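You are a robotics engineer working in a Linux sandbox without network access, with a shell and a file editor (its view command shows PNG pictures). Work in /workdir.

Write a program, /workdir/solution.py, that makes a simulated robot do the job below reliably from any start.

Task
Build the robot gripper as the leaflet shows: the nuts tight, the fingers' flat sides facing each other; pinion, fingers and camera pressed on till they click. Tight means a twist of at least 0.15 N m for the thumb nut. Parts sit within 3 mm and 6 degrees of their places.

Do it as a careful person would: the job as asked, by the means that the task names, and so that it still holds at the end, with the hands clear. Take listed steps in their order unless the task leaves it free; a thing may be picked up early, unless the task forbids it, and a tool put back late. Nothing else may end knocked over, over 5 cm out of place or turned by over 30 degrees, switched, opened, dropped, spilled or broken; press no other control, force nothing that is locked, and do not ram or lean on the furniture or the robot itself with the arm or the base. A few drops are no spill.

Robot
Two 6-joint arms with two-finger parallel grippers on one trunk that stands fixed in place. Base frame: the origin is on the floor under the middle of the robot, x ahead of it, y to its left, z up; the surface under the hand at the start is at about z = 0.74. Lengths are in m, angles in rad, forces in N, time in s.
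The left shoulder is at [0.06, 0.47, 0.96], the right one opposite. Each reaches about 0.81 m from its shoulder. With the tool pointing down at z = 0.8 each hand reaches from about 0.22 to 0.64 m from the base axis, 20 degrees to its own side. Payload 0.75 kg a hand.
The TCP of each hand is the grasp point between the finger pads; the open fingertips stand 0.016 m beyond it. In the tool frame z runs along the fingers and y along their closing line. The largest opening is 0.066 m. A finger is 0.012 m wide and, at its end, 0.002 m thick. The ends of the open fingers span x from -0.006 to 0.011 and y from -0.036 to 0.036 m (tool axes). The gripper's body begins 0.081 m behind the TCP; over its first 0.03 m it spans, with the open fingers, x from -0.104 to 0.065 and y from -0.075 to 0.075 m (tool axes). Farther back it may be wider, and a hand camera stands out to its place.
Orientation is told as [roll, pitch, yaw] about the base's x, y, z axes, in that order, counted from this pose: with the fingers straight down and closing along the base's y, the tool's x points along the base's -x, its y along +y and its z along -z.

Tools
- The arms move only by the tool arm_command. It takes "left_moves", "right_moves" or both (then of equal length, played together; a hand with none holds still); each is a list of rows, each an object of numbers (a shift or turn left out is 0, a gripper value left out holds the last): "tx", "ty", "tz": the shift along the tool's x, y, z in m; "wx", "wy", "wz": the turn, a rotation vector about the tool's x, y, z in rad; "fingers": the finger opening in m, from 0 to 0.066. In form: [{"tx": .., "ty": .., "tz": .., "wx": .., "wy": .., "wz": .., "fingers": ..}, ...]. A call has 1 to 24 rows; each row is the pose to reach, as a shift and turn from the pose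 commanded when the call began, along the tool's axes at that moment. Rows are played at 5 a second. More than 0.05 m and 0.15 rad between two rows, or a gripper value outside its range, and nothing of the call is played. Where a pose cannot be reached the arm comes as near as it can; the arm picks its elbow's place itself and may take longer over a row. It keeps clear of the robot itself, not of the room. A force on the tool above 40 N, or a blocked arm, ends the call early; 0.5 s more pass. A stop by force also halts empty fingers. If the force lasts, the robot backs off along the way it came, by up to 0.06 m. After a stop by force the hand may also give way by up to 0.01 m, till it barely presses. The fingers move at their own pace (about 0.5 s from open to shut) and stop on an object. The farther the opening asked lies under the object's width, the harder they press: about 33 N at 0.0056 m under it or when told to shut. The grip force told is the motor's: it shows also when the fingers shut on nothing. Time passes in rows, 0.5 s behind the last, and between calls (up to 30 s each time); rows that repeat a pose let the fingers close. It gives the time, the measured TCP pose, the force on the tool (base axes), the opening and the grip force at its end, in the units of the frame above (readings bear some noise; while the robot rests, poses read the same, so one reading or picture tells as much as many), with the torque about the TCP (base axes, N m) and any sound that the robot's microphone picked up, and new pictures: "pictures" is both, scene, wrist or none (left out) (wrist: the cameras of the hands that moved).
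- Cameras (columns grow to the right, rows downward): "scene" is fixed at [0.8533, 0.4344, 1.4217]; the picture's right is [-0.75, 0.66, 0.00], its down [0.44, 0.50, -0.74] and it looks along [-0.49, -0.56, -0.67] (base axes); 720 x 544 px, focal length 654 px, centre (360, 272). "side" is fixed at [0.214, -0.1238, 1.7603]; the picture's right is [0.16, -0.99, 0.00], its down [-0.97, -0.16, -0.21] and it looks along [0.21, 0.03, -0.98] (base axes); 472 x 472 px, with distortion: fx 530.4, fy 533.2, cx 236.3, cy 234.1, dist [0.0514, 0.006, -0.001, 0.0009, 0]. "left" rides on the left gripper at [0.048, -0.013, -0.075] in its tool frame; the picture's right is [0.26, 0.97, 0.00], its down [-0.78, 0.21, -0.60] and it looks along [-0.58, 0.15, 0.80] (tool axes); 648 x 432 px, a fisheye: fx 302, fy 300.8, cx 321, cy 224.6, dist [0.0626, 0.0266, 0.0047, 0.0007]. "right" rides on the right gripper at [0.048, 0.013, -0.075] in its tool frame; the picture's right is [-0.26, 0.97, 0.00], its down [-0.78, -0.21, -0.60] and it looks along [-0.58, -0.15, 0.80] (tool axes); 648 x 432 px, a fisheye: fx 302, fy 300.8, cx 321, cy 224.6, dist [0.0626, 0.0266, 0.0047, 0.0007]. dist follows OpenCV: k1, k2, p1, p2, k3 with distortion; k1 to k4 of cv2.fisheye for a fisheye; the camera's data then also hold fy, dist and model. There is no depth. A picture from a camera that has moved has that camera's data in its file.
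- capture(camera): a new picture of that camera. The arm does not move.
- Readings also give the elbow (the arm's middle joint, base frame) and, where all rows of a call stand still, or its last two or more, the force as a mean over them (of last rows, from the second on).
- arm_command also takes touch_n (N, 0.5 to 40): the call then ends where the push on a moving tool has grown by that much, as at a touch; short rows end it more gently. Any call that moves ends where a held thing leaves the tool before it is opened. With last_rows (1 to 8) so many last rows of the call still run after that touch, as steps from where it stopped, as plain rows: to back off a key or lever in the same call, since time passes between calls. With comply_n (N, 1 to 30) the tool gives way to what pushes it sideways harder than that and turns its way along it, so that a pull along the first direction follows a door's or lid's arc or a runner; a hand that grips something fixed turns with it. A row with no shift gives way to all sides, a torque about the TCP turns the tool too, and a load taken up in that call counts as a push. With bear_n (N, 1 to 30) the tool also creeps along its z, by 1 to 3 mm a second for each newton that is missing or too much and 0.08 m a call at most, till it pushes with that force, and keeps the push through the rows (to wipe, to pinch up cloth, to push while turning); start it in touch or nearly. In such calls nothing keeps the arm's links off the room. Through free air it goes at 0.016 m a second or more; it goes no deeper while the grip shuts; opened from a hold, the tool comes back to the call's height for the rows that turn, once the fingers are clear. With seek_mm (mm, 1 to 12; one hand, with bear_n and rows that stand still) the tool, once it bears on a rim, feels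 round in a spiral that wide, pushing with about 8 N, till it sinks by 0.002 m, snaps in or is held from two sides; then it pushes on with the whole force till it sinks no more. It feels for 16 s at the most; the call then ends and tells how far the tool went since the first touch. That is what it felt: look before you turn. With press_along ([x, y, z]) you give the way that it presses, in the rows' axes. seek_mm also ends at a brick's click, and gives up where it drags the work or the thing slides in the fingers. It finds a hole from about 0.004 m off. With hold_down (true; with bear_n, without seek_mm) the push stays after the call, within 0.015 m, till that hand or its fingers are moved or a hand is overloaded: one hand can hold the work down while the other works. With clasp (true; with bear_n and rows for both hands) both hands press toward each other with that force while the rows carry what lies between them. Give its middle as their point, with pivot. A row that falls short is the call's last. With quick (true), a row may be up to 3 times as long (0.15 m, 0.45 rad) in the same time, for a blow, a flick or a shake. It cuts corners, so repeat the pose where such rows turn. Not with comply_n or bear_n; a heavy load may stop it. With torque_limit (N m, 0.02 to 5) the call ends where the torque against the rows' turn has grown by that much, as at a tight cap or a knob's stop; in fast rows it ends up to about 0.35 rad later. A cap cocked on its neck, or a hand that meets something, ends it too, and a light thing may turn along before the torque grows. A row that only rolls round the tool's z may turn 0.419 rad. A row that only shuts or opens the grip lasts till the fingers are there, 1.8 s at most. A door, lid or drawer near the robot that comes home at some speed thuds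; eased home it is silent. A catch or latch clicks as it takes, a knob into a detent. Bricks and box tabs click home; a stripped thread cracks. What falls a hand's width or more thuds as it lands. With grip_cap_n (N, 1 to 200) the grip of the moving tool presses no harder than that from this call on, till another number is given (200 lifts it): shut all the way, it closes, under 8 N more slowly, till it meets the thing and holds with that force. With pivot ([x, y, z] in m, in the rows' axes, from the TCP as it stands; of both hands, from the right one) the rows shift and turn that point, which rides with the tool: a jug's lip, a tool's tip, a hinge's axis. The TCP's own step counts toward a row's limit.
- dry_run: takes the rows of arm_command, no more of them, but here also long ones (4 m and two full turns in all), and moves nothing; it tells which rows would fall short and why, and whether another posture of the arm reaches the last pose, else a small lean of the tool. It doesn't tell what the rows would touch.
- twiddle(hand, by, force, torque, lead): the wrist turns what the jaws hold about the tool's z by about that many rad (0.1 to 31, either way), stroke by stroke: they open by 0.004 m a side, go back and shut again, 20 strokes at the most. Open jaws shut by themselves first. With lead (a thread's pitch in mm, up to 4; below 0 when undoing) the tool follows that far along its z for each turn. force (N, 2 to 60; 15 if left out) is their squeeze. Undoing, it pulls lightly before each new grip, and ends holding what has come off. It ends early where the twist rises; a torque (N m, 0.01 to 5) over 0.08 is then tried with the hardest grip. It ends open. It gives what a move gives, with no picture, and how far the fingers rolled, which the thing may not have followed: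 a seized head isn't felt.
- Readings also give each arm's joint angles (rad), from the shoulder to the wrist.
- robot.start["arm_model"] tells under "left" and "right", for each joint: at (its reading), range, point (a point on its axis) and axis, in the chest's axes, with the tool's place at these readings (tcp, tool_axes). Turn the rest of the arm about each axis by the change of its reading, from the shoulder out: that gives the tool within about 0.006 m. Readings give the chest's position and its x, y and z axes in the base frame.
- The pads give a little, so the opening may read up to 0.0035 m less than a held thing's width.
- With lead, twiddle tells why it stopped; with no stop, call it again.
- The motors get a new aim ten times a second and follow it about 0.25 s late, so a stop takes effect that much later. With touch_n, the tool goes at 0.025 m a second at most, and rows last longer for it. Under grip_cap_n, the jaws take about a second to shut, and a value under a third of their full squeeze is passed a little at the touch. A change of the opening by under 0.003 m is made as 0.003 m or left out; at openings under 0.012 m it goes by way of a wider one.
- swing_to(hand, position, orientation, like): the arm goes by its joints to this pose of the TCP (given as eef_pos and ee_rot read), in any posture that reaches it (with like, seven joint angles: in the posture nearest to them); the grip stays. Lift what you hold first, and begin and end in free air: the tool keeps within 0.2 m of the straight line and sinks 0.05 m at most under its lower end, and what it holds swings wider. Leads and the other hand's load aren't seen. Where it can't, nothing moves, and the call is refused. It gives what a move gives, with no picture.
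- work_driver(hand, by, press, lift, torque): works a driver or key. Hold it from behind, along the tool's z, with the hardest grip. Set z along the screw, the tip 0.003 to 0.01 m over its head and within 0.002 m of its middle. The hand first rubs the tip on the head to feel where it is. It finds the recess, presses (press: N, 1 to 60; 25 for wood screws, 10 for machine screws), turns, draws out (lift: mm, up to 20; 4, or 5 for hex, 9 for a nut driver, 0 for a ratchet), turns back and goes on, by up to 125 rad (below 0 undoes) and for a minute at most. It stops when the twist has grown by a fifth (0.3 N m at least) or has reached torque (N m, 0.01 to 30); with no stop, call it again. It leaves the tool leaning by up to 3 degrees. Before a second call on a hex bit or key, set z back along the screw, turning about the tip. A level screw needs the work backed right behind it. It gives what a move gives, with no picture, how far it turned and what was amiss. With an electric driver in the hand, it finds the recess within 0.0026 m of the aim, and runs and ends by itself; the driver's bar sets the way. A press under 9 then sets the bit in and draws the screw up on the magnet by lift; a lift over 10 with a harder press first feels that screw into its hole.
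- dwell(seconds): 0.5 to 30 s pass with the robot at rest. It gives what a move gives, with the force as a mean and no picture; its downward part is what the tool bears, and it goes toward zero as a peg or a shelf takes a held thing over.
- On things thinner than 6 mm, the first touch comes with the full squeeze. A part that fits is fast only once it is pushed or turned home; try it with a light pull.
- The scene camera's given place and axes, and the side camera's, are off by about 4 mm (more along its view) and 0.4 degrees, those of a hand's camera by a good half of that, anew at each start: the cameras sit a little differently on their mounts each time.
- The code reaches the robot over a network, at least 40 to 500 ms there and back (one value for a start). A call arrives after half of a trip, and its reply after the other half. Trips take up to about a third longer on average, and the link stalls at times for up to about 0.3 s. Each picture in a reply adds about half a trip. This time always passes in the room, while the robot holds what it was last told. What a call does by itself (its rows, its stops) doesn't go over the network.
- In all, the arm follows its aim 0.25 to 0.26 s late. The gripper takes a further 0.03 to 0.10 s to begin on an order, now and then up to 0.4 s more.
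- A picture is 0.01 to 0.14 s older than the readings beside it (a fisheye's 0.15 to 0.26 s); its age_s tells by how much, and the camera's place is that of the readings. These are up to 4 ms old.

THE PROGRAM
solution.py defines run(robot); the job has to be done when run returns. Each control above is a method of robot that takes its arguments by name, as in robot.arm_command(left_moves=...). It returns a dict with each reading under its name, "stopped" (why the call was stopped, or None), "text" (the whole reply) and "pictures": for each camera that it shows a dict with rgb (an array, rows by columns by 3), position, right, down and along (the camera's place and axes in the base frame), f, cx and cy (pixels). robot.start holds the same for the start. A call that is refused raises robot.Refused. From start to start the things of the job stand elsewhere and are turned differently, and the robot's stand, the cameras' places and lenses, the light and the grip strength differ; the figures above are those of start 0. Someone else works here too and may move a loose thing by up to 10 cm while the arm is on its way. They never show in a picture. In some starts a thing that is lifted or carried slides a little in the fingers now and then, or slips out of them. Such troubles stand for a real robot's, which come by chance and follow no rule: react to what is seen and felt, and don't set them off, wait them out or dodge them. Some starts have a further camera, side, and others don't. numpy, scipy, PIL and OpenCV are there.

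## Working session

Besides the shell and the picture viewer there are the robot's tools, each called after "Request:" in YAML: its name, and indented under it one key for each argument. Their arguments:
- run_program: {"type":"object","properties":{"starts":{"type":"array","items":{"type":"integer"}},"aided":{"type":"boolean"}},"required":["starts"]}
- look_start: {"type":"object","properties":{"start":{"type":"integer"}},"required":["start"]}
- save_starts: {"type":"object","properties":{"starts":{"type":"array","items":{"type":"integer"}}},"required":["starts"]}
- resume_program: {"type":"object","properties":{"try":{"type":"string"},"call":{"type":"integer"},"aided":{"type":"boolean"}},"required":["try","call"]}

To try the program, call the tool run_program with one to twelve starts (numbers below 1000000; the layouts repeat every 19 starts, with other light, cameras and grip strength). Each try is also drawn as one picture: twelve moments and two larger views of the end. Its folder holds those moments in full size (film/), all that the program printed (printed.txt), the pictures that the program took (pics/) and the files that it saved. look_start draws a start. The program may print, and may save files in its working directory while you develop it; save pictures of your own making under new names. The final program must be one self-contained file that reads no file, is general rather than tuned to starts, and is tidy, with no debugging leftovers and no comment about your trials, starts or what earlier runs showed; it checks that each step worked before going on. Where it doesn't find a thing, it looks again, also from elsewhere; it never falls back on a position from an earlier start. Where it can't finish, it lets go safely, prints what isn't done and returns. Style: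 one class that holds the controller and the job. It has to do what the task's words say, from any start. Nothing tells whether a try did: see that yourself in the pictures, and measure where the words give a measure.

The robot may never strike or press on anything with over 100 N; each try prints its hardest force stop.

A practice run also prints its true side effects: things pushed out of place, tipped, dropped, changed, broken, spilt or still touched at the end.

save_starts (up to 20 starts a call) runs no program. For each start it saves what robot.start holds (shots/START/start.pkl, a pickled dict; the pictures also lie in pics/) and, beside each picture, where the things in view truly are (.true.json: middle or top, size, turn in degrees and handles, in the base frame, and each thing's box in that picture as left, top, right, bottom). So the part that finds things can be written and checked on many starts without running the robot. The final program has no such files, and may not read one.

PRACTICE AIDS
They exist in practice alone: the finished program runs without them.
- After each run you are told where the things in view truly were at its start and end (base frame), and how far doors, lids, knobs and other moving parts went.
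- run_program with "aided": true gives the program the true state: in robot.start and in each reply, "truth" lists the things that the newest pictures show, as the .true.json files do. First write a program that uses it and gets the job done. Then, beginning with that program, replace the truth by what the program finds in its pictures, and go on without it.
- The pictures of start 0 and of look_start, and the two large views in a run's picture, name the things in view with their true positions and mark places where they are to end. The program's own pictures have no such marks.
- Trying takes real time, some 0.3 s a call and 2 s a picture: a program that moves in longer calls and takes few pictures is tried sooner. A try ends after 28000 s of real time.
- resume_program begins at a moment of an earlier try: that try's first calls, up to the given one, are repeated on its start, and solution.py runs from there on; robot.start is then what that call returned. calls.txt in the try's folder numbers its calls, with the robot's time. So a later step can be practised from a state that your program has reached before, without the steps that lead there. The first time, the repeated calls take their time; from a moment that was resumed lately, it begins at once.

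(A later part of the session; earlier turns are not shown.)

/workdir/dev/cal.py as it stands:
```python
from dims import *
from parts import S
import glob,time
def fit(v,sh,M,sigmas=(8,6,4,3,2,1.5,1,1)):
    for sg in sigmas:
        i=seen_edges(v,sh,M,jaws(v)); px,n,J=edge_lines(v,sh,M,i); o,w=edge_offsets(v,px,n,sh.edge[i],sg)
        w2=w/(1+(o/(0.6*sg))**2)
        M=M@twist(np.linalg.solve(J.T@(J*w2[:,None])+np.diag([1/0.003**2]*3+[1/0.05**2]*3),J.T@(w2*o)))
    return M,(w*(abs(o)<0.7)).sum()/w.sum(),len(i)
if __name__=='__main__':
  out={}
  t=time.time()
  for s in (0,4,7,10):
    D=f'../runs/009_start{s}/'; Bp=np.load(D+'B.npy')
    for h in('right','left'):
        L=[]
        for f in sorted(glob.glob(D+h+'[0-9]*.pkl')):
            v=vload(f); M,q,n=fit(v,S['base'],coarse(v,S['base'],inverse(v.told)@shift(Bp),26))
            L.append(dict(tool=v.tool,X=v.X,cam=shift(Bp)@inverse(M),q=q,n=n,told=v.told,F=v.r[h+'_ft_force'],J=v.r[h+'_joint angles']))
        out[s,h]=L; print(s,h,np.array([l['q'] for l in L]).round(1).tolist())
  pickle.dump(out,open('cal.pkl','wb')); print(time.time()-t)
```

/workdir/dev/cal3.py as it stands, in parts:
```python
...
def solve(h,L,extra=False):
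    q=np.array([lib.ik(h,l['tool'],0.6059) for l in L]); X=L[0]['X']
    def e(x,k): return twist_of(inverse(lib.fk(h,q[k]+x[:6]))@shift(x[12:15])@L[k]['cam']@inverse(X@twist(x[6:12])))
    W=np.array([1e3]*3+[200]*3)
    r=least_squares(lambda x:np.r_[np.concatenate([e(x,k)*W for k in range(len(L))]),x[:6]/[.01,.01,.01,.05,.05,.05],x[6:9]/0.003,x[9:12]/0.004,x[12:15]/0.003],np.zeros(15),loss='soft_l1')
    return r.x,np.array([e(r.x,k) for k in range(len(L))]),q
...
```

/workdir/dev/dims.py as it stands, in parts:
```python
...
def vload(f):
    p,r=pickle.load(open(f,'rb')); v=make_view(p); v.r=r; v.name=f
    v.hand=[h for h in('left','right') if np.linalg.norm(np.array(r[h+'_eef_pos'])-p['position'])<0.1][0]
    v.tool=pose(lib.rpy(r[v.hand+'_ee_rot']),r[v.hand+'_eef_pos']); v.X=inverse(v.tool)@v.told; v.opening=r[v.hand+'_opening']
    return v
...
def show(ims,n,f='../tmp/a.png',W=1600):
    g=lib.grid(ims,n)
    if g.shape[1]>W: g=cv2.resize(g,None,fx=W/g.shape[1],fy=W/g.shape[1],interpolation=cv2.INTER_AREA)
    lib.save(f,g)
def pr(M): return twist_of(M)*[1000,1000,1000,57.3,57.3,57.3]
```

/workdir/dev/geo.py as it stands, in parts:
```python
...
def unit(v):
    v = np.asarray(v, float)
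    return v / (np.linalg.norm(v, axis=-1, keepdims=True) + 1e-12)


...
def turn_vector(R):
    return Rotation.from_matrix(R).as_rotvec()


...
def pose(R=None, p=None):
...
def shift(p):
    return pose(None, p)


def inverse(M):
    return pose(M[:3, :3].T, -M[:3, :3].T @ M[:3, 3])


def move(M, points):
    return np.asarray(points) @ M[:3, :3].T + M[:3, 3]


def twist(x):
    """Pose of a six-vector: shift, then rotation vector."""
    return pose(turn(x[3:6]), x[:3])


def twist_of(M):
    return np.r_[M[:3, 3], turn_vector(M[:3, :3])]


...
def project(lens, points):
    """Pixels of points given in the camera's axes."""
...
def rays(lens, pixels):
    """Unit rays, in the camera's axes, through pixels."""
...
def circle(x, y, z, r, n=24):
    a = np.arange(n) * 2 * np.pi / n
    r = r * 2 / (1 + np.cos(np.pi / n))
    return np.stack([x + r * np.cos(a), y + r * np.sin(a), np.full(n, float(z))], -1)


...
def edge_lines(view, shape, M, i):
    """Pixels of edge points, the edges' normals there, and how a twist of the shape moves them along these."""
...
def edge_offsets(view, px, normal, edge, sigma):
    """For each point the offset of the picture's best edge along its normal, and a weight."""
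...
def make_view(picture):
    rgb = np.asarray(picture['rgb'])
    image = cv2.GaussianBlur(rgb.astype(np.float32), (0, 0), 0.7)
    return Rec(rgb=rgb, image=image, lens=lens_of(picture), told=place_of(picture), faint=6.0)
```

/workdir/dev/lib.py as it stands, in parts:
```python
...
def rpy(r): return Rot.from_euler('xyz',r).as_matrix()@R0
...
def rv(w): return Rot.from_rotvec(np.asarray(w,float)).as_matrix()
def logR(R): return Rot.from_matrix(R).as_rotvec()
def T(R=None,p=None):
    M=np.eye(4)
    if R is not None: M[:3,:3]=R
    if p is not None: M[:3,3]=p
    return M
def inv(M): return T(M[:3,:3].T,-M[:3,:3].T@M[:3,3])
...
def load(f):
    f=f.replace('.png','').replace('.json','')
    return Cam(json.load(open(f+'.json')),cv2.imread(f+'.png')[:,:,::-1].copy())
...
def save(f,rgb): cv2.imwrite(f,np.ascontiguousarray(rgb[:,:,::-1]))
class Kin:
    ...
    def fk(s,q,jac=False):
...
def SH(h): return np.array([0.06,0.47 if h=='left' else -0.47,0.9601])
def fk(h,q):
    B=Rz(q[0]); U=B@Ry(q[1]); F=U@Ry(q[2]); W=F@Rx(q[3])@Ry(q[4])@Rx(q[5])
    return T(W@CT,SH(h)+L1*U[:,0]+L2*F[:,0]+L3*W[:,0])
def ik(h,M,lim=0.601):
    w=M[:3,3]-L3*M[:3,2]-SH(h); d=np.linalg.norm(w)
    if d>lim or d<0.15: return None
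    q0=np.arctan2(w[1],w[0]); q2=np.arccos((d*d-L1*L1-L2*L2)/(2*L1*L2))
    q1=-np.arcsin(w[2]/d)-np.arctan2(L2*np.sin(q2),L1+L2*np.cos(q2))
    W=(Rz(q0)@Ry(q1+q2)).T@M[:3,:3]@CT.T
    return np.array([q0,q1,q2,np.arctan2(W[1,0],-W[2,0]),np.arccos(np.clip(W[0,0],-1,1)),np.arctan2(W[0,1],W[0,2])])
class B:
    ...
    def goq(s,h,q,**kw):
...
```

View /workdir/tmp/a.png

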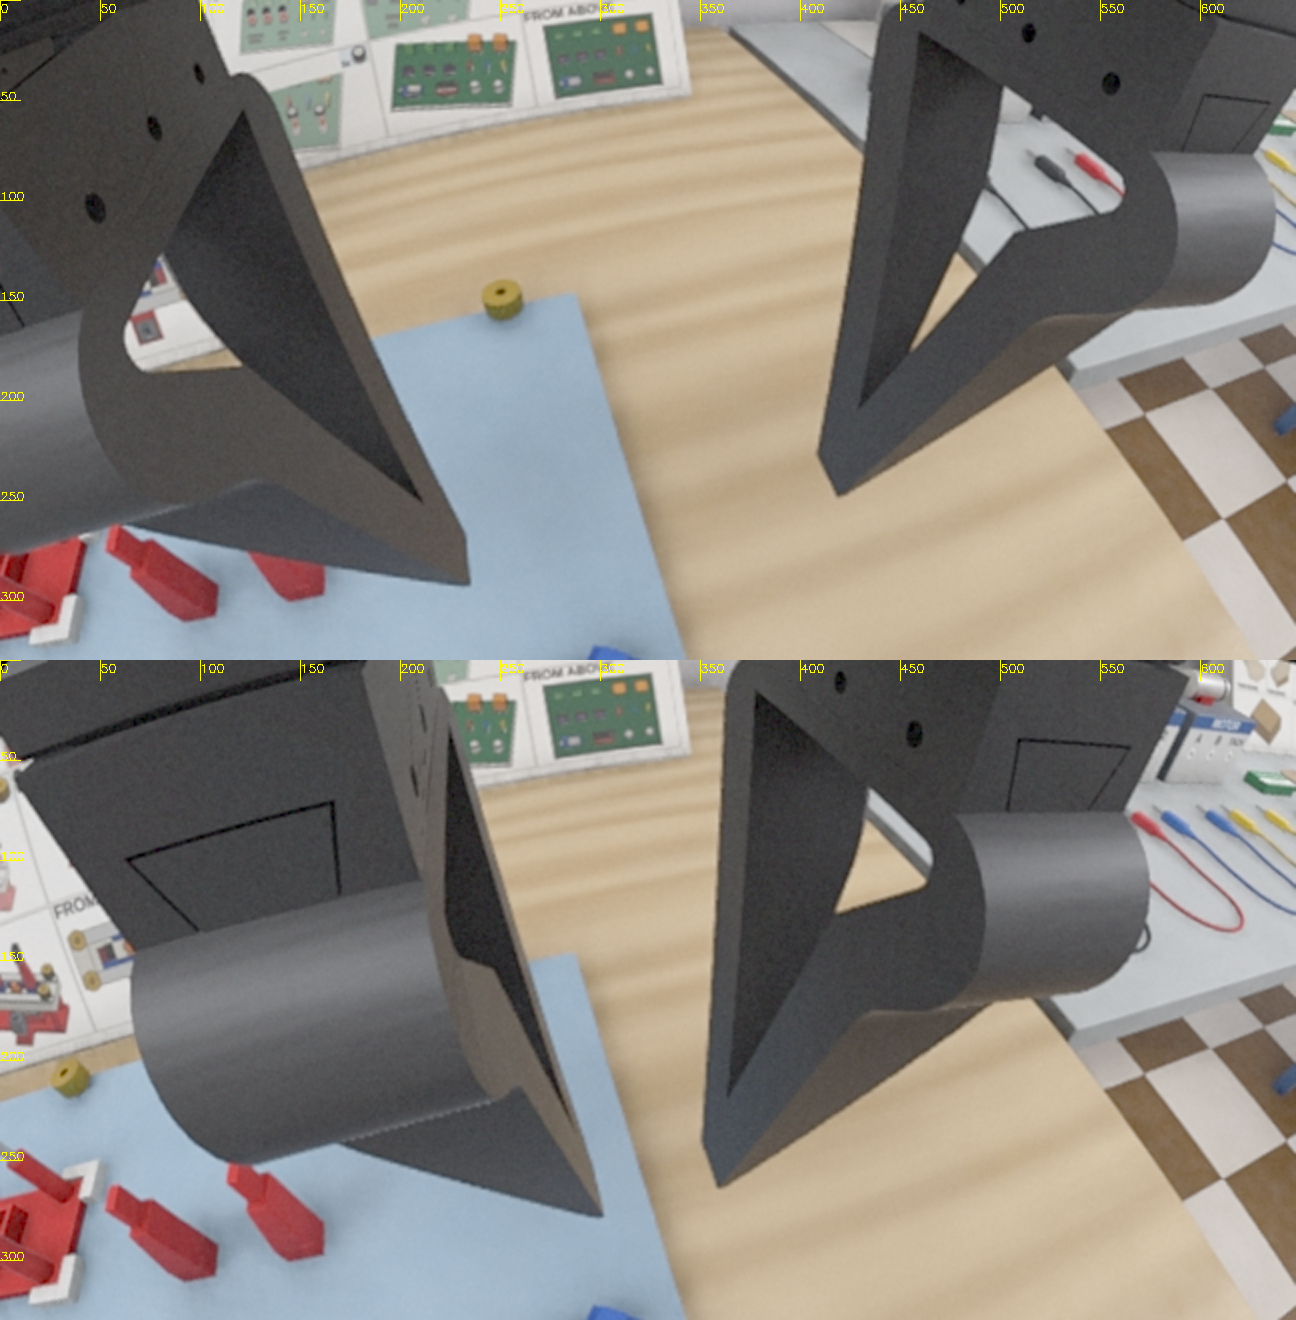

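```bash
cd /workdir/dev; cat > fg1.py <<'E'
from dims import *
from scipy.optimize import least_squares
import glob
picks={ (66,'R'):dict(A=(819,455),B=(839,496),C=(880,30),D=(861,408),E=(919,32),F=(1040,318),H=(1015,233),I=(1113,211),J=(1120,172),g=(1056,366)),
(66,'L'):dict(A=(465,535),B=(470,585),C=(268,95),D=(421,501),E=(244,111),F=(258,480),H=(243,365),I=(148,372),J=(130,320),g=(130,527)),
(20,'R'):dict(A=(703,481),B=(721,527),C=(727,40),D=(729,438),E=(755,30),F=(868,351),H=(835,254),I=(920,228),J=(928,185),g=(993,343)),
(20,'L'):dict(B=(601,557),D=(573,480),E=(449,70),F=(520,427),H=(495,310),I=(460,297),g=(338,484))}
V={o:vload(f'../runs/009_start10/right_open{o}.pkl') for o in(66,20)}
names='ABCDEFHIJ'
def res(x):
    X=V[66].X@twist(x[:6]); P=x[6:].reshape(-1,3); r=[x[:3]/0.003,x[3:6]/0.004]
    for (o,s),d in picks.items():
        sg=1 if s=='L' else -1
        for n,(a,b) in d.items():
            px=np.array([647-(a-.5)/2,431-(b-.5)/2])
            tr=lambda p:move(inverse(X),(p+[0,V[o].opening/2,0])*[1,sg,1])
            if n=='g':
                nn=unit(np.cross(tr(P[1]),tr(P[-1]))); r.append([nn@rays(V[o].lens,px)*300])
            else: r.append(project(V[o].lens,tr(P[names.index(n)]))-px)
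    r.append([(P[-1,2]+0.04)*1e4])
    return np.concatenate(r)
x0=np.r_[np.zeros(6),np.tile([0,0,-0.01],len(names)),0.02,0.02,-0.04]
r=least_squares(res,x0,loss='soft_l1'); print(r.x[:6]*1e3,abs(r.fun).max(),r.fun.std())
for n,p in zip(names+'G',r.x[6:].reshape(-1,3)): print(n,p*1e3)
np.save('fg1.npy',r.x[6:].reshape(-1,3))
E
python3 fg1.py
```

```text
[ 0.06 -0.01 -0.01 -0.38 -0.42 -2.11] 4.651608876995454 1.120450974606097
A [-2.73 -0.04 19.16]
B [ 6.11  0.57 20.44]
C [-28.92   7.52 -47.93]
D [-0.05  2.21  2.07]
E [-20.03   7.39 -50.72]
F [ 16.9    5.94 -34.32]
H [  7.76   6.16 -38.91]
I [ 16.17   7.41 -48.06]
J [ 15.12   6.97 -51.67]
G [ 18.14  27.61 -40.  ]
```

```bash
cd /workdir/dev; cat > fg2.py <<'E'
from dims import *
import glob
P=dict(zip('ABCDEFHIJG',np.load('fg1.npy')))
segs=['AC','AB','BG','DH','HI','EJ','DE']
rng={'AC':(.03,.9),'AB':(.15,.85),'BG':(.04,.75),'DH':(.08,.92),'HI':(.15,.85),'EJ':(.3,.9),'DE':(.08,.92)}
L=np.array([[P[s[0]]*(1-t)+P[s[1]]*t for t in rng[s]] for s in segs])
cnt=[24,8,20,14,6,8,16]
views=[]
for s in range(19):
    d=pickle.load(open(f'../shots/{s}/start.pkl','rb'))
    for h in('left','right'):
        v=make_view(d['pictures'][h]); v.hand=h; v.opening=0.066; v.X=inverse(pose(lib.rpy(d[h+'_ee_rot']),d[h+'_eef_pos']))@v.told; v.key=(s,h); views.append(v)
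for h in('left','right'):
    Xs=np.array([pr(v.X) for v in views if v.hand==h]); print(h,Xs.mean(0),Xs.std(0))
X0={h:twist(np.mean([twist_of(v.X) for v in views if v.hand==h],0)) for h in('left','right')}
for s in (0,4,7,10):
    for h in('left','right'):
        for f in glob.glob(f'../runs/009_start{s}/{h}_open[356]*.pkl')+glob.glob(f'../runs/009_start{s}/{h}[012]4.pkl'):
            v=vload(f); v.key=(s,h); v.opening=round(v.opening,3); views.append(v)
keys=sorted({v.key for v in views}); D={k:np.eye(4) for k in keys}
si=np.repeat(np.arange(len(segs)),cnt); tt=np.concatenate([np.linspace(0,1,c) for c in cnt])[:,None]
def lines(v,X,L):
    Q=L[si,0]*(1-tt)+L[si,1]*tt; Tn=unit(L[si,1]-L[si,0])
    m=np.repeat([[1,1,1],[1,-1,1]],len(si),0); Q=(np.tile(Q,(2,1))+[0,v.opening/2,0])*m; Tn=np.tile(Tn,(2,1))*m
    sh=Rec(points=Q,tangents=Tn); px,n,J=edge_lines(v,sh,inverse(X),np.arange(len(Q)))
    return px,n,J,m
for it,sg in enumerate((10,8,6,4,3,3,2,2,1.5,1,1,1)):
    N=6*len(keys)+L.size; H=np.zeros((N,N)); g=np.zeros(N); R=[]
    for v in views:
        k=keys.index(v.key); X=inverse(D[v.key])@X0[v.hand]
        px,n,J,m=lines(v,X,L); e=np.r_[si,si+10]; v.faint=20. if it<4 else 8
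        o,w=edge_offsets(v,px,n,e,sg); w=w*((px>5)&(px<[642,426])).all(1)/(1+(o/(0.6*sg))**2)
        A=np.zeros((len(o),N)); A[:,6*k:6*k+6]=J
        for j in range(len(o)):
            s=si[j%len(si)]; t=tt[j%len(si),0]; c=6*len(keys)+6*s
            A[j,c:c+3]=J[j,:3]*m[j]*(1-t); A[j,c+3:c+6]=J[j,:3]*m[j]*t
        H+=A.T@(A*w[:,None])/0.5**2; g+=A.T@(w*o)/0.5**2; R.append([np.sqrt((w*o*o).sum()/w.sum()),w.mean()]); v.o=o; v.w=w
    for k,key in enumerate(keys):
        pri=np.array([1/0.003**2]*3+[1/0.004**2]*3); H[6*k:6*k+6,6*k:6*k+6]+=np.diag(pri); g[6*k:6*k+6]-=pri*twist_of(D[key])
    q=np.arange(6*len(keys),N); H[q,q]+=1/0.002**2 if it>1 else 1e12
    x=np.linalg.solve(H,g)
    for k,key in enumerate(keys): D[key]=twist(x[6*k:6*k+6])@D[key]
    L=L+x[q].reshape(L.shape)
    print(sg,np.mean(R,0),np.max(R,0),np.min(R,0))
for s,l in zip(segs,L): print(s,l.ravel()*1e3)
for h in('left','right'):
    A=np.array([twist_of(inverse(D[k]))*1e3 for k in keys if k[1]==h]); print(h,A.mean(0),A.std(0)); 
print({k:(twist_of(inverse(X0[k[1]])@inverse(D[k])@X0[k[1]])*1e3).round(1).tolist() for k in keys if k[0] in(0,4,7,10)})
pickle.dump((L,X0,D),open('fg2.pkl','wb'))
ims=[]
for v in [views[3],views[12],views[40],views[47]]:
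    px=lines(v,inverse(D[v.key])@X0[v.hand],L)[0]; im=lib.up(v.rgb,1.25,0.6)
    for p in (px+.5)*1.25-.5: cv2.circle(im,tuple(int(round(t*16)) for t in p),14,(0,255,0),-1,cv2.LINE_AA,4)
    ims.append(im[::-1,::-1])
show(ims,2)
E
python3 fg2.py
```

```text
left [ 47.9  -12.53 -74.71 -31.17 -23.98  72.42] [0.49 0.52 0.12 0.05 0.06 0.06]
right [ 47.47  12.61 -74.37 -25.66 -33.39 100.76] [0.48 0.54 0.17 0.06 0.07 0.06]
10 [5.17 0.44] [7.55 0.69] [1.88 0.28]
8 [3.11 0.51] [5.95 0.68] [1.13 0.29]
6 [2.05 0.51] [4.08 0.66] [0.98 0.3 ]
4 [1.29 0.52] [2.63 0.63] [0.72 0.3 ]
3 [0.9  0.65] [1.63 0.75] [0.58 0.44]
3 [0.81 0.68] [1.38 0.76] [0.54 0.46]
2 [0.52 0.67] [1.04 0.77] [0.31 0.44]
2 [0.47 0.7 ] [0.92 0.78] [0.32 0.46]
1.5 [0.37 0.68] [0.75 0.76] [0.26 0.44]
1 [0.27 0.65] [0.58 0.73] [0.16 0.39]
1 [0.26 0.66] [0.54 0.73] [0.15 0.4 ]
1 [0.25 0.66] [0.48 0.74] [0.16 0.41]
AC [ -2.24   0.16  16.67 -23.25   5.95 -42.46]
AB [-1.24 -0.   17.6   5.04  0.16 17.94]
BG [  7.71   2.29  18.52  16.77  20.05 -24.92]
DH [  1.98   2.12  -0.98   8.66   5.6  -35.36]
HI [  8.7    6.2  -40.55  14.6    7.2  -46.97]
EJ [ -9.38   9.7  -51.9   11.7    7.99 -51.44]
DE [  4.94  -0.3   -5.52 -24.43   6.03 -42.93]
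left [ 0.05  0.62 -0.13 -2.29 -0.25 -0.89] [1.45 1.22 2.25 2.38 2.89 2.62]
right [-0.02  0.02  0.11 -0.78  0.24  0.47] [2.   1.36 1.83 4.53 3.55 3.97]
{(0, 'left'): [-0.7, 0.7, 3.9, -3.9, 2.7, -1.9], (0, 'right'): [1.8, 0.8, 0.8, -4.1, 0.8, 2.5], (4, 'left'): [0.4, 1.4, 3.2, -1.6, 6.2, -1.5], (4, 'right'): [-0.3, -1.3, 1.5, -1.4, -1.3, 3.9], (7, 'left'): [0.3, 0.3, 0.8, -4.9, 1.3, 4.5], (7, 'right'): [0.1, 0.4, 0.3, -1.8, 1.1, -0.2], (10, 'left'): [0.5, -0.5, 2.2, -0.4, -0.9, -0.3], (10, 'right'): [-0.6, -0.0, -3.2, -2.0, 0.9, -1.7]}
```

View /workdir/tmp/a.png

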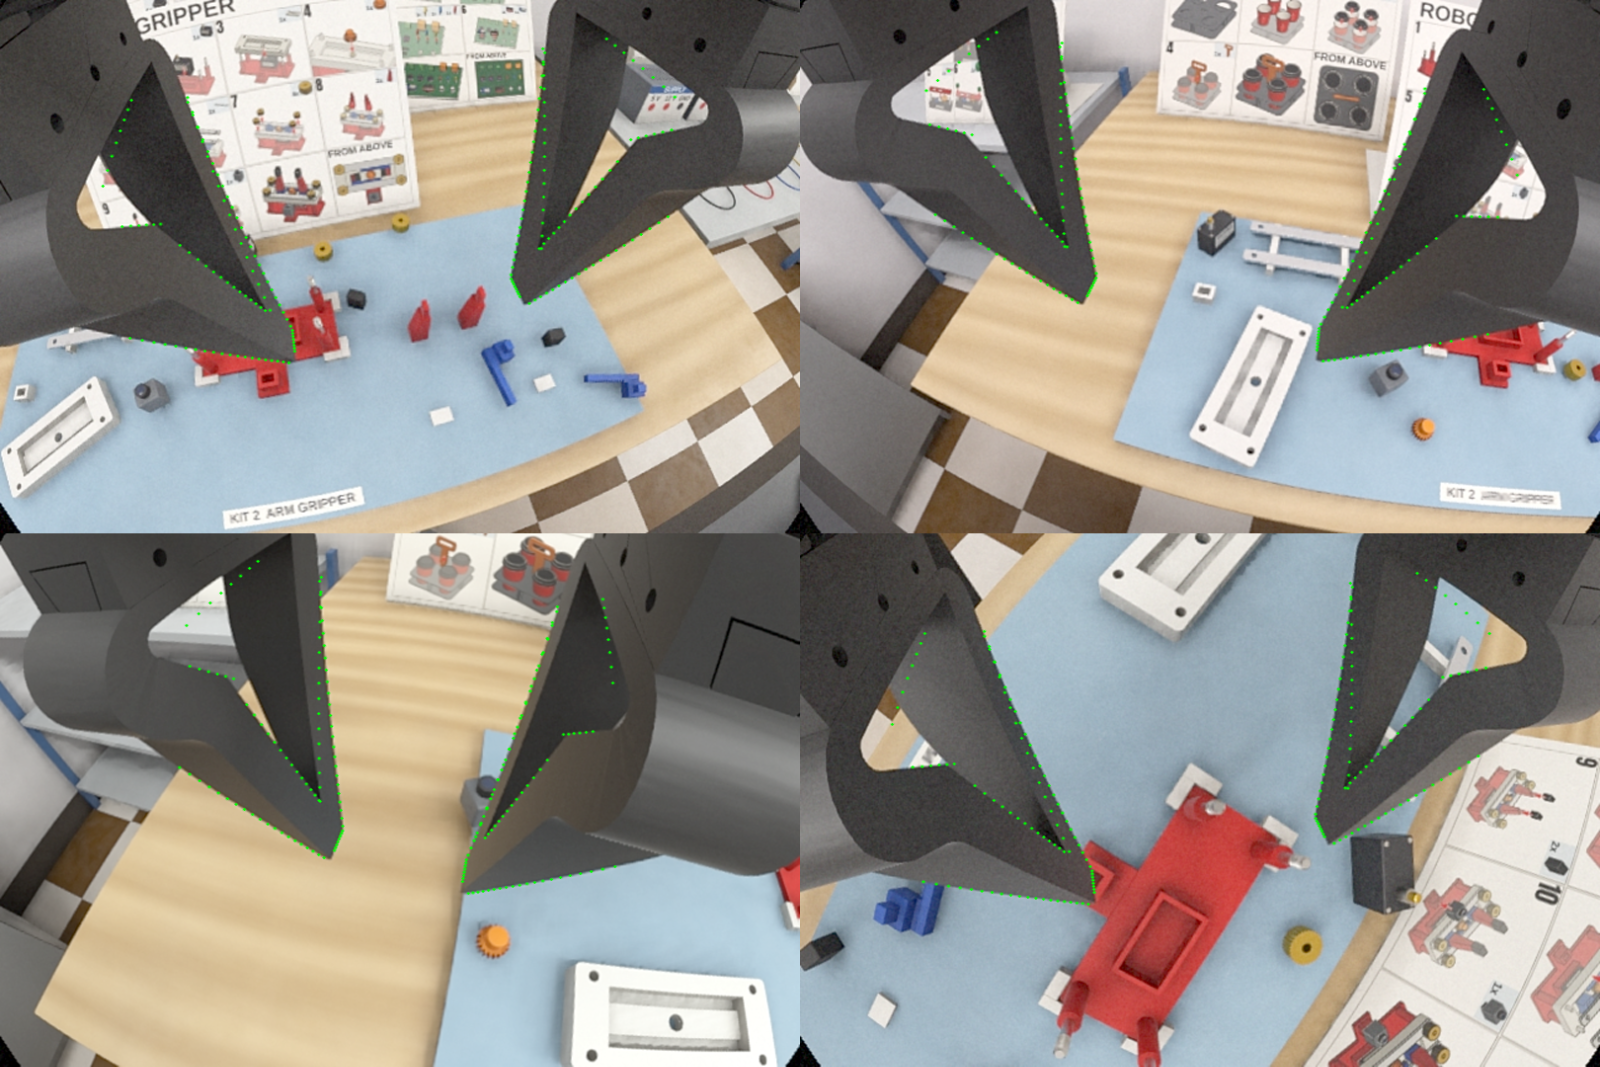

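```bash
cd /workdir/dev; python3 -c "
from cal import *
out=pickle.load(open('cal.pkl','rb'))
for k in [(0,'right'),(10,'left')]:
    L=out[k]
    for l in L[:14]: print(l['tool'][:3,3]*1e3,pr(l['X']),' world diff',(l['told'][:3,3]-move(l['tool'],[.048,.013*(1 if k[1]=='right' else -1),-.075]))*1e3)
d=pickle.load(open('../shots/0/start.pkl','rb')); print({k:v for k,v in d['pictures']['left'].items() if k!='rgb'}); print(d['arm_model']['left'])
"

```

```text
[359.  -57.4 912.9] [ 46.87  12.8  -73.63 -25.73 -33.4  100.7 ]  world diff [ 0.46 -0.93 -1.46]
[354.3 -60.6 894.7] [ 47.06  13.02 -74.33 -25.71 -33.29 100.73]  world diff [ 0.44 -0.82 -0.69]
[ 485.9 -155.1  871.1] [ 48.08  11.77 -74.82 -25.62 -33.31 100.8 ]  world diff [ 1.14 -0.12 -0.5 ]
[ 480.8 -159.3  851.9] [ 48.15  12.41 -74.73 -25.6  -33.44 100.73]  world diff [ 0.48 -0.08 -0.46]
[444.1 -95.3 929.1] [ 47.29  11.79 -74.05 -25.75 -33.36 100.67]  world diff [ 1.15 -0.89 -0.87]
[443.7 -95.5 930.8] [ 47.54  11.98 -74.24 -25.78 -33.38 100.71]  world diff [ 0.82 -0.8  -0.72]
[ 444.4 -107.8  875.8] [ 47.    12.58 -74.49 -25.76 -33.33 100.7 ]  world diff [ 0.12 -0.88 -0.81]
[ 440.7 -110.2  858.4] [ 47.1   12.87 -74.67 -25.69 -33.15 100.83]  world diff [ 0.28 -0.77 -0.51]
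[ 484.3 -199.7  910.4] [ 48.48  12.58 -74.18 -25.71 -33.4  100.74]  world diff [ 0.59  0.06 -0.86]
[ 484.1 -201.3  909.3] [ 48.78  12.56 -74.44 -25.72 -33.38 100.7 ]  world diff [ 0.69 -0.3  -0.74]
[ 474.1 -118.4  893.5] [ 48.64  12.92 -74.62 -25.72 -33.4  100.76]  world diff [ 0.37 -0.42 -0.5 ]
[ 473.2 -119.9  877.5] [ 48.66  12.33 -74.43 -25.77 -33.34 100.7 ]  world diff [ 0.96 -0.32 -0.42]
[ 465.3 -101.3  893.6] [ 48.25  12.76 -73.95 -25.68 -33.34 100.77]  world diff [ 0.4  -0.01 -1.04]
[465.8 -99.5 882.1] [ 48.    12.93 -73.74 -25.64 -33.28 100.86]  world diff [ 0.11 -0.13 -1.25]
[507.8 151.  879.7] [ 48.6  -12.92 -75.1  -31.08 -24.07  72.49]  world diff [-0.1   0.59 -0.1 ]
[504.1 152.4 874.9] [ 48.2  -13.11 -74.93 -31.18 -24.1   72.38]  world diff [-0.15  0.13 -0.13]
[512.1 149.6 895.8] [ 48.23 -11.79 -74.67 -31.09 -23.97  72.42]  world diff [-0.34  1.04 -0.66]
[510.3 151.4 877.5] [ 48.25 -12.28 -74.61 -31.13 -24.03  72.48]  world diff [-0.37  0.55 -0.53]
[467.7  89.1 871.2] [ 47.97 -11.83 -74.79 -31.09 -23.99  72.42]  world diff [-0.17  1.01 -0.62]
[462.1  95.1 851.2] [ 48.45 -11.81 -75.34 -31.06 -24.11  72.42]  world diff [-0.78  1.05 -0.15]
[476.1  63.  875.7] [ 48.52 -12.67 -74.75 -31.08 -24.05  72.46]  world diff [-0.1   0.54 -0.37]
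[470.6  68.6 852.6] [ 47.6  -12.48 -74.84 -31.36 -24.3   72.38]  world diff [ 0.66  0.07 -0.11]
[551.7 136.9 926. ] [ 48.51 -12.99 -75.03 -31.19 -24.07  72.39]  world diff [-0.16  0.43 -0.24]
[550.1 135.8 924.4] [ 48.53 -13.23 -75.09 -31.29 -24.03  72.45]  world diff [-0.4   0.38 -0.19]
[449.9  92.7 883. ] [ 48.06 -13.31 -74.7  -31.15 -24.03  72.34]  world diff [-0.21  0.04 -0.37]
[445.   97.4 862.7] [ 48.23 -13.11 -75.08 -31.22 -24.04  72.53]  world diff [-0.1   0.24  0.03]
[523.  121.5 875.1] [ 48.09 -13.25 -74.62 -31.25 -23.95  72.43]  world diff [-0.25 -0.   -0.39]
[522.6 118.7 872.8] [ 48.03 -13.48 -74.71 -31.17 -24.07  72.45]  world diff [-0.48  0.08 -0.29]
{'position': array([0.32, 0.18, 1.08]), 'right': array([-0.25,  0.97,  0.01]), 'down': array([0.78, 0.2 , 0.59]), 'along': array([ 0.57,  0.16, -0.81]), 'f': 302.0, 'cx': 321.0, 'cy': 224.6, 'fy': 300.8, 'dist': array([0.06, 0.03, 0.  , 0.  ]), 'model': 'fisheye', 'age_s': 0.169}
{'at': [0.73234, 0.22166, 0.0, 1.45054, 0.0, 1.48562, 0.72745], 'range': [[-3.05433, 3.05433], [-1.81514, 1.22173], [0.0, 0.0], [0.03491, 3.10669], [-3.05433, 3.05433], [-1.8326, 2.19911], [-3.05433, 3.05433]], 'point': [[0.06, 0.47, -0.048], [0.06, 0.47, 0.0], [0.06, 0.47, 0.0], [0.1523, 0.387, 0.2796], [0.3002, 0.254, 0.2593], [0.3742, 0.1875, 0.2492], [0.3729, 0.1886, 0.1444]], 'axis': [[0.0, 0.0, -1.0], [0.6686, 0.7436, 0.0], [0.0, 0.0, 0.0], [0.6686, 0.7436, 0.0], [-0.7398, 0.6651, 0.1013], [0.6686, 0.7436, 0.0], [0.0122, -0.0109, 0.9999]], 'slides': [False, False, False, False, False, False, False], 'tcp': [0.3719, 0.1897, 0.0494], 'tool_axes': [[-0.9999, 0.004, 0.0114], [0.0041, 0.9999, 0.0109], [-0.0114, 0.0109, -0.9999]]}
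```

```bash
cd /workdir/dev; cat > cal4.py <<'E'
from cal import *
from scipy.optimize import least_squares
out=pickle.load(open('cal.pkl','rb'))
_,X0,_=pickle.load(open('fg2.pkl','rb'))
def solve(h,q,L):
    X=X0[h]
    def e(x,k):
        A=lib.fk(h,q[k]+x[:6])@X@twist(x[6:12]); B=shift(x[12:15])@L[k]['cam']
        # error at the base's place
        return np.r_[move(A@inverse(B),[0.47,-0.05,0.77])-[0.47,-0.05,0.77],turn_vector(A[:3,:3]@B[:3,:3].T)]
    W=np.array([1e3]*3+[200]*3)
    r=least_squares(lambda x:np.r_[np.concatenate([e(x,k)*W for k in range(len(L))]),x[:6]/[.01,.01,.01,.05,.05,.05],x[6:9]/0.003,x[9:12]/0.004,x[12:15]/0.003],np.zeros(15),loss='soft_l1')
    return r.x,np.array([e(r.x,k) for k in range(len(L))])
for (s,h),L in out.items():
    L=[l for l in L if l['q']>0.7]
    qa=np.array([lib.ik(h,l['tool'],0.6059) for l in L]); qb=np.array([lib.ik(h,l['told']@inverse(X0[h]),0.6059) for l in L])
    J=np.array([l['J'] for l in L])[:,[0,1,3,4,5,6]]
    sg=np.array([np.sign(np.corrcoef(J[:,j],qa[:,j])[0,1]) for j in range(6)]); off=(qa-J*sg).mean(0); qc=J*sg+off
    print(s,h,sg,off.round(4).tolist(),'a-c',(qa-qc).std(0)*1e3,'b-c',(qb-qc).std(0)*1e3,'a-b',(qa-qb).std(0)*1e3)
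    for n,q in (('tool',qa),('cam',qb),('joints',qc),('mean',(qa+qb+qc)/3)):
        x,E=solve(h,q,L); print('   ',n,E.std(0)*1e3,'cam',x[6:12]*1e3)
E
python3 cal4.py
```

```text
0 right [1. 1. 1. 1. 1. 1.] [-0.0, -1.3751, -0.1952, 0.0003, -0.0003, 0.0006] a-c [0.61 0.73 1.18 1.17 1.18 1.7 ] b-c [0.88 1.13 1.85 2.33 1.56 3.03] a-b [0.75 1.11 2.2  2.11 1.78 2.33]
    tool [0.23 0.3  0.27 1.26 1.53 0.85] cam [ 1.68  1.53 -0.33 -2.97  1.57  1.13]
    cam [0.28 0.44 0.46 1.74 1.34 0.8 ] cam [ 1.65  1.56  0.05 -2.81  0.99  0.73]
    joints [0.37 0.42 0.47 1.44 1.68 1.33] cam [ 1.71  1.62 -0.25 -3.35  1.86  1.31]
    mean [0.25 0.35 0.34 1.4  1.46 0.86] cam [ 1.68  1.57 -0.18 -3.06  1.47  1.06]
0 left [-1.  1.  1. -1.  1. -1.] [-0.0001, -1.3751, -0.1944, 0.0001, -0.0012, -0.0008] a-c [0.72 0.94 1.77 1.29 1.52 1.39] b-c [0.76 1.47 3.   1.49 1.64 2.22] a-b [0.62 1.37 2.87 1.22 1.82 2.05]
    tool [0.15 0.24 0.2  1.03 1.02 0.81] cam [-0.55  1.44  2.53 -3.82  0.92  1.05]
    cam [0.16 0.22 0.18 1.   1.03 0.69] cam [-0.48  0.99  2.8  -3.78  0.88  1.01]
    joints [0.42 0.29 0.47 1.07 1.08 0.91] cam [-0.54  1.23  2.79 -4.67  0.93  1.06]
    mean [0.19 0.19 0.23 0.85 0.97 0.68] cam [-0.53  1.23  2.7  -4.09  0.91  1.04]
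4 right [1. 1. 1. 1. 1. 1.] [-0.0001, -1.3753, -0.1945, 0.0001, -0.0014, 0.0009] a-c [0.73 1.04 1.49 1.39 1.38 1.29] b-c [0.88 1.33 2.68 1.34 2.   1.7 ] a-b [0.56 1.42 3.4  1.5  2.39 1.94]
    tool [0.24 0.23 0.34 1.42 1.41 0.95] cam [-0.45 -0.62  0.38 -2.17  0.98  1.11]
    cam [0.27 0.26 0.51 1.47 1.55 0.71] cam [-0.34 -0.86  1.12 -2.22  0.56  0.77]
    joints [0.35 0.39 0.58 1.41 1.55 1.  ] cam [-0.45 -0.77  0.7  -2.93  1.27  1.32]
    mean [0.22 0.22 0.41 1.27 1.43 0.74] cam [-0.41 -0.76  0.76 -2.42  0.94  1.07]
4 left [-1.  1.  1. -1.  1. -1.] [-0.0002, -1.3749, -0.1953, -0.0, -0.0004, -0.0008] a-c [0.66 1.05 1.41 1.44 1.57 1.24] b-c [0.8  0.87 1.64 1.14 0.93 1.44] a-b [0.44 1.1  2.12 1.21 1.69 1.62]
    tool [0.36 0.25 0.34 1.52 1.49 1.46] cam [0.55 2.43 1.87 0.37 4.31 3.15]
    cam [0.39 0.25 0.38 1.47 1.43 1.34] cam [0.76 1.92 2.21 0.38 4.54 3.22]
    joints [0.43 0.42 0.56 1.35 1.6  1.13] cam [0.37 2.54 1.91 0.13 4.13 3.1 ]
    mean [0.34 0.25 0.35 1.36 1.41 1.19] cam [0.56 2.3  1.99 0.3  4.32 3.16]
7 right [1. 1. 1. 1. 1. 1.] [-0.0001, -1.3747, -0.1953, -0.0003, -0.0006, 0.001] a-c [0.64 0.71 1.19 1.91 1.27 2.29] b-c [1.2  1.21 2.1  3.21 1.51 3.88] a-b [1.1  1.07 2.16 3.38 1.69 4.19]
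    tool [0.2  0.16 0.21 1.26 1.34 1.06] cam [ 0.07  1.19 -1.01 -2.33  0.67  0.66]
    cam [0.22 0.16 0.26 0.76 0.86 0.44] cam [ 0.12  0.92 -0.37 -2.42  0.12  0.24]
    joints [0.43 0.3  0.49 1.   1.5  1.01] cam [-0.03  1.07 -0.92 -3.08  0.82  0.78]
    mean [0.18 0.14 0.22 0.89 1.11 0.68] cam [ 0.06  1.06 -0.77 -2.6   0.53  0.56]
7 left [-1.  1.  1. -1.  1. -1.] [-0.0001, -1.3753, -0.1947, 0.0, -0.0012, -0.001] a-c [0.6  0.77 1.74 1.27 1.3  1.8 ] b-c [0.75 1.98 4.   1.38 2.12 1.69] a-b [0.56 2.28 4.6  1.35 2.42 2.45]
    tool [0.2  0.35 0.21 1.44 1.37 1.09] cam [ 0.3   0.8  -0.05 -5.4   3.33  2.  ]
    cam [0.22 0.35 0.25 1.46 1.4  0.63] cam [ 0.58  0.64 -0.24 -5.18  3.12  1.84]
    joints [0.39 0.5  0.5  1.46 1.41 1.08] cam [ 0.21  0.84  0.03 -6.06  3.12  1.91]
    mean [0.21 0.34 0.25 1.33 1.29 0.75] cam [ 0.36  0.74 -0.07 -5.54  3.2   1.92]
10 right [1. 1. 1. 1. 1. 1.] [0.0, -1.3754, -0.1944, 0.0002, -0.0013, 0.0004] a-c [0.67 0.76 1.62 1.34 1.35 1.33] b-c [0.78 1.04 2.38 1.26 1.72 1.32] a-b [0.39 1.28 2.72 1.19 1.91 1.37]
    tool [0.31 0.19 0.37 1.26 1.55 1.26] cam [-0.43  0.64 -4.9  -4.63  0.11  0.27]
    cam [0.2  0.14 0.25 1.11 1.41 0.82] cam [-0.37  0.43 -4.19 -4.79 -0.27 -0.03]
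    joints [0.4  0.35 0.46 1.47 1.88 1.3 ] cam [-0.5   0.8  -5.19 -4.91  0.14  0.29]
    mean [0.22 0.17 0.31 1.18 1.52 0.99] cam [-0.43  0.63 -4.76 -4.78 -0.    0.18]
10 left [-1.  1.  1. -1.  1. -1.] [-0.0, -1.3752, -0.1947, 0.0002, -0.0013, -0.0009] a-c [0.49 0.93 1.33 1.07 1.49 1.22] b-c [0.65 1.27 1.97 1.21 1.35 2.04] a-b [0.49 1.28 2.26 1.08 1.58 2.07]
    tool [0.39 0.33 0.45 1.28 1.18 0.96] cam [ 0.65  0.14  0.93 -1.06 -1.02 -0.71]
    cam [0.16 0.18 0.27 1.04 0.84 0.63] cam [ 0.78 -0.09  0.98 -0.97 -0.68 -0.48]
    joints [0.39 0.36 0.52 1.41 1.3  1.  ] cam [ 0.62  0.3   0.72 -1.91 -0.68 -0.46]
    mean [0.25 0.25 0.34 1.13 0.94 0.71] cam [ 0.69  0.13  0.87 -1.31 -0.8  -0.56]
```

```bash
cd /workdir/dev; cat > fg3.py <<'E'
from dims import *
import glob
from scipy.optimize import least_squares
L,X0,D=pickle.load(open('fg2.pkl','rb'))
picks={ (66,'R'):dict(D=(861,408),E=(919,32),J=(1120,172),K=(1003,86)),(66,'L'):dict(D=(421,501),E=(244,111),J=(130,320)),
(20,'R'):dict(D=(729,438),E=(755,30),J=(928,185)),(20,'L'):dict(D=(573,480),E=(449,70))}
V={o:vload(f'../runs/009_start10/right_open{o}.pkl') for o in(66,20)}
X=inverse(D[10,'right'])@X0['right']; P={}
for n in 'DEJ':
    f=lambda p:np.concatenate([project(V[o].lens,move(inverse(X),(p+[0,V[o].opening/2,0])*[1,1 if s=='L' else -1,1]))-[647-(d[n][0]-.5)/2,431-(d[n][1]-.5)/2] for (o,s),d in picks.items() if n in d])
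    r=least_squares(f,[0,0,-0.02]); P[n]=r.x; print(n,r.x*1e3,r.fun)
src=open('fg2.py').read()
src=src.replace("cnt=[24","L=L0.copy(); L[5]=[PP['E']*(1-t)+PP['J']*t for t in(.35,.85)]; L[6]=[PP['D']*(1-t)+PP['E']*t for t in(.08,.92)]\ncnt=[24")
src=src.replace("D={k:np.eye(4) for k in keys}","D=D0").replace("(10,8,6,4,3,3,2,2,1.5,1,1,1)","(4,4,4,3,3,3,2,2,2,1.5,1.5,1,1,1,1)").replace("v.faint=20. if it<4 else 8","v.faint=8").replace("'fg2.pkl'","'fg3.pkl'").replace("if it>1 else 1e12","")
L0,PP,D0=L,P,D
exec(src)
E
python3 fg3.py
```

```text
D [ 1.97  2.44 -0.23] [ 0.19 -0.58 -0.27 -2.09 -0.49 -0.53  0.43  3.16]
E [-17.76   7.49 -53.65] [ 0.15 -0.69  0.04 -0.72  0.   -1.26  0.34  2.4 ]
J [ 17.48   7.05 -54.61] [-0.12  0.09  0.11 -2.31  1.12  2.31]
left [ 47.9  -12.53 -74.71 -31.17 -23.98  72.42] [0.49 0.52 0.12 0.05 0.06 0.06]
right [ 47.47  12.61 -74.37 -25.66 -33.39 100.76] [0.48 0.54 0.17 0.06 0.07 0.06]
4 [0.61 0.8 ] [1.52 0.86] [0.42 0.52]
4 [0.31 0.83] [1.6 0.9] [0.16 0.51]
4 [0.3  0.84] [1.43 0.9 ] [0.15 0.55]
3 [0.26 0.83] [1.16 0.89] [0.14 0.52]
3 [0.25 0.83] [1.1  0.89] [0.13 0.53]
3 [0.25 0.83] [1.09 0.89] [0.14 0.53]
2 [0.21 0.82] [0.77 0.88] [0.13 0.48]
2 [0.21 0.82] [0.73 0.88] [0.13 0.48]
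2 [0.21 0.82] [0.74 0.88] [0.13 0.48]
1.5 [0.2  0.81] [0.59 0.88] [0.12 0.44]
1.5 [0.2  0.81] [0.58 0.87] [0.13 0.44]
1 [0.18 0.78] [0.43 0.85] [0.12 0.39]
1 [0.18 0.78] [0.43 0.86] [0.12 0.4 ]
1 [0.18 0.78] [0.39 0.86] [0.12 0.43]
1 [0.18 0.78] [0.36 0.86] [0.12 0.44]
AC [ -2.05   0.11  16.6  -23.08   5.89 -42.53]
AB [-1.23 -0.04 17.3   5.06  0.12 17.64]
BG [  7.77   2.14  18.47  16.78  19.98 -24.94]
DH [  2.03   2.06  -0.98   8.7    5.53 -35.36]
HI [  8.68   6.01 -40.6   14.56   7.1  -47.03]
EJ [ -5.43   7.29 -54.61  12.2    7.73 -54.46]
DE [  0.2    2.4   -4.48 -15.78   6.73 -49.56]
left [ 0.12  0.63 -0.39 -2.01  0.3  -0.96] [1.45 1.22 2.39 2.29 2.68 2.55]
right [-0.12 -0.12  0.38 -1.3  -0.3  -0.69] [2.03 1.47 2.36 2.85 2.73 4.08]
{(0, 'left'): [-0.8, 0.7, 3.7, -3.6, 2.9, -1.9], (0, 'right'): [1.8, 0.9, 0.8, -2.5, 0.6, 2.0], (4, 'left'): [0.4, 1.5, 3.2, -0.1, 6.3, -1.6], (4, 'right'): [-0.3, -1.2, 1.4, -1.1, -1.0, 3.4], (7, 'left'): [0.3, 0.4, 0.6, -4.2, 1.6, 4.3], (7, 'right'): [0.0, 0.5, 0.2, -1.4, 1.3, -0.5], (10, 'left'): [0.6, -0.4, 2.0, -0.2, -1.1, -0.4], (10, 'right'): [-0.7, 0.0, -3.5, -2.7, 1.8, -2.0]}
```

View /workdir/tmp/a.png

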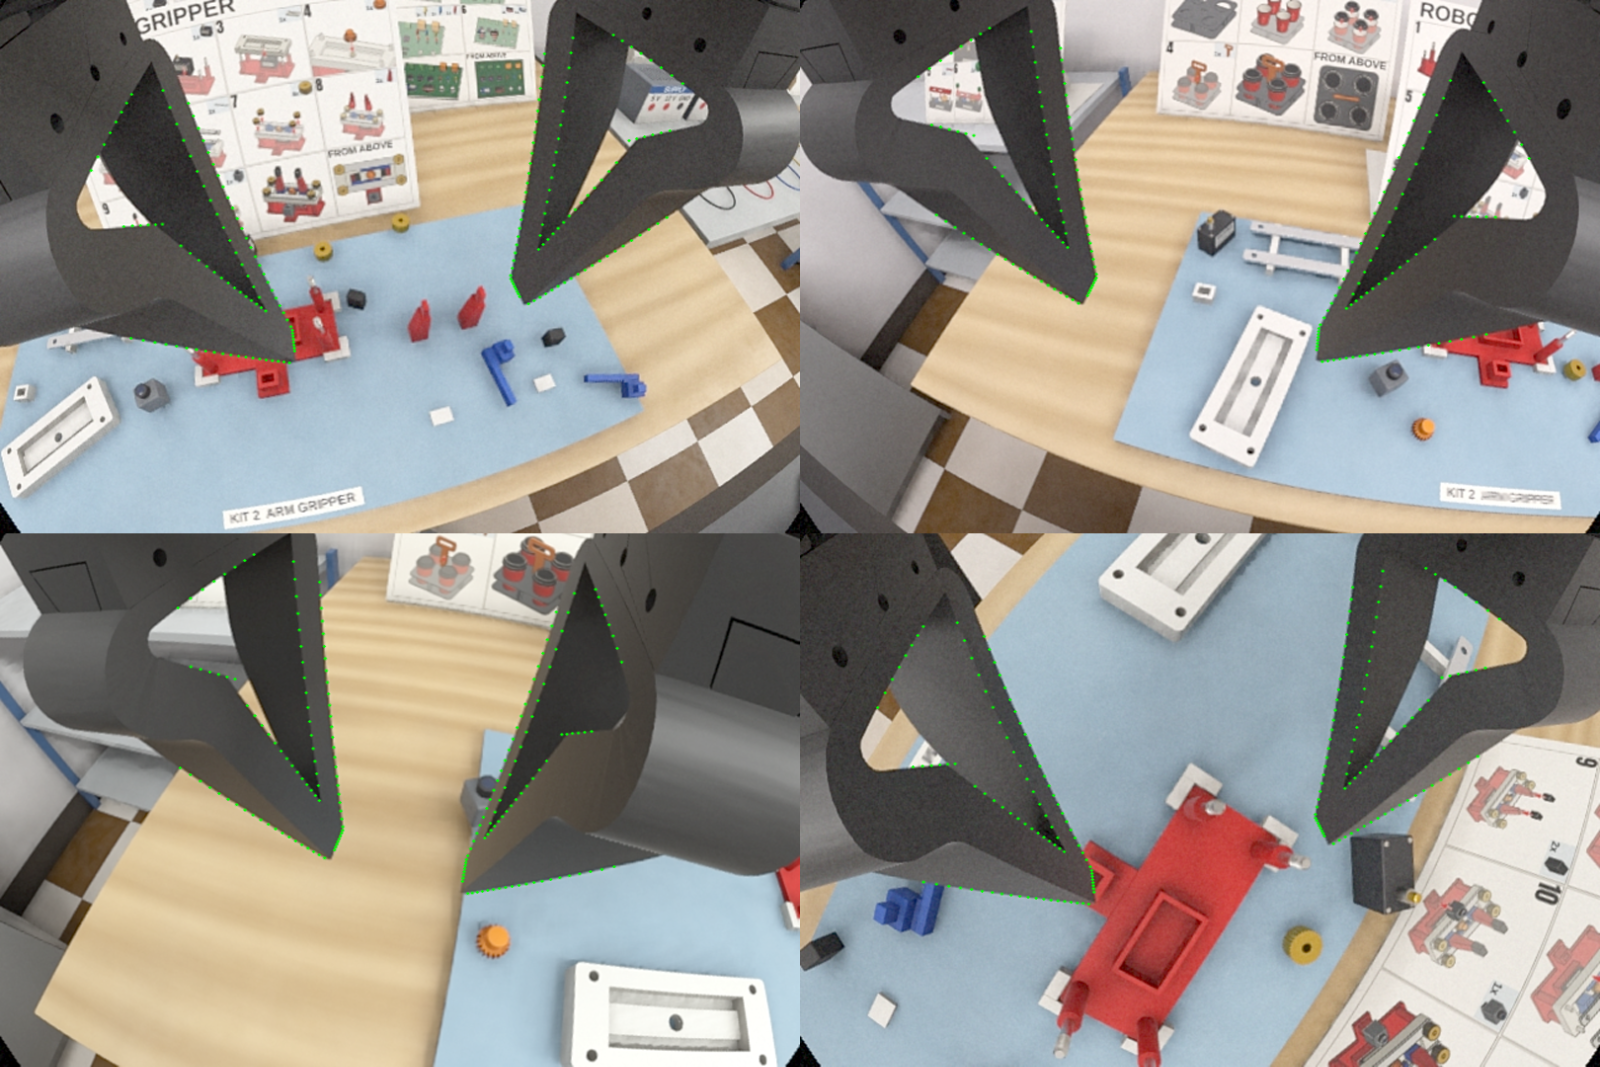

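```bash
cd /workdir
cat > solution.py <<'E'
import sys; sys.path.insert(0,'/workdir/dev')
from lib import *
def run(robot):
    a=B(robot); rng=np.random.default_rng(1); log=[]
    H=('left','right')
    def both(qs,n=1):
        kw={}
        for h in H:
            M=fk(h,qs[h]); D=inv(a.cmd[h])@M
            kw[h+'_moves']=[dict(zip(('tx','ty','tz','wx','wy','wz'),map(float,np.r_[D[:3,3],logR(D[:3,:3])])))]*n; a.cmd[h]=M
        a.last=robot.arm_command(**kw); assert not a.last['stopped']
        log.append((k,n,dict(qs),{x:y for x,y in a.last.items() if x not in('pictures','truth')}))
    for k,(p,t,yw) in enumerate([((0.45,0.17,0.90),0.2,0.3),((0.35,0.35,0.89),0,-1.0),((0.56,0.15,0.89),0.5,0),((0.5,0.4,0.88),0.1,1.5)]):
        q={}
        for h in H:
            sg=1 if h=='left' else -1; P=np.array(p)*[1,sg,1]; o=unit((P-SH(h))*[1,1,0])
            R=rv(np.cross(o,[0,0,1])*t)@rpy([0,0,yw*sg]); q[h]=ik(h,T(R,P)); a.goq(h,q[h])
        x={h:np.zeros(6) for h in H}; amp=np.array([.008,.026,.02,.012,.012,.02])
        for i in range(45):
            for h in H:
                if i%3==0: x[h]=rng.uniform(-1,1,6)*amp; v=x[h+'v']=rng.choice([-1,1],6)*amp*0.15
                else: x[h]=x[h]+x[h+'v']
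            both({h:q[h]+x[h] for h in H},1+(i//3)%3)
        both({h:q[h]+2*amp*0.7 for h in H},1)
        for i in range(6): both({h:q[h]+2*amp*0.7 for h in H},1+2*i)
    pickle.dump(log,open('log.pkl','wb'))
E
```

```text
(no output)
```

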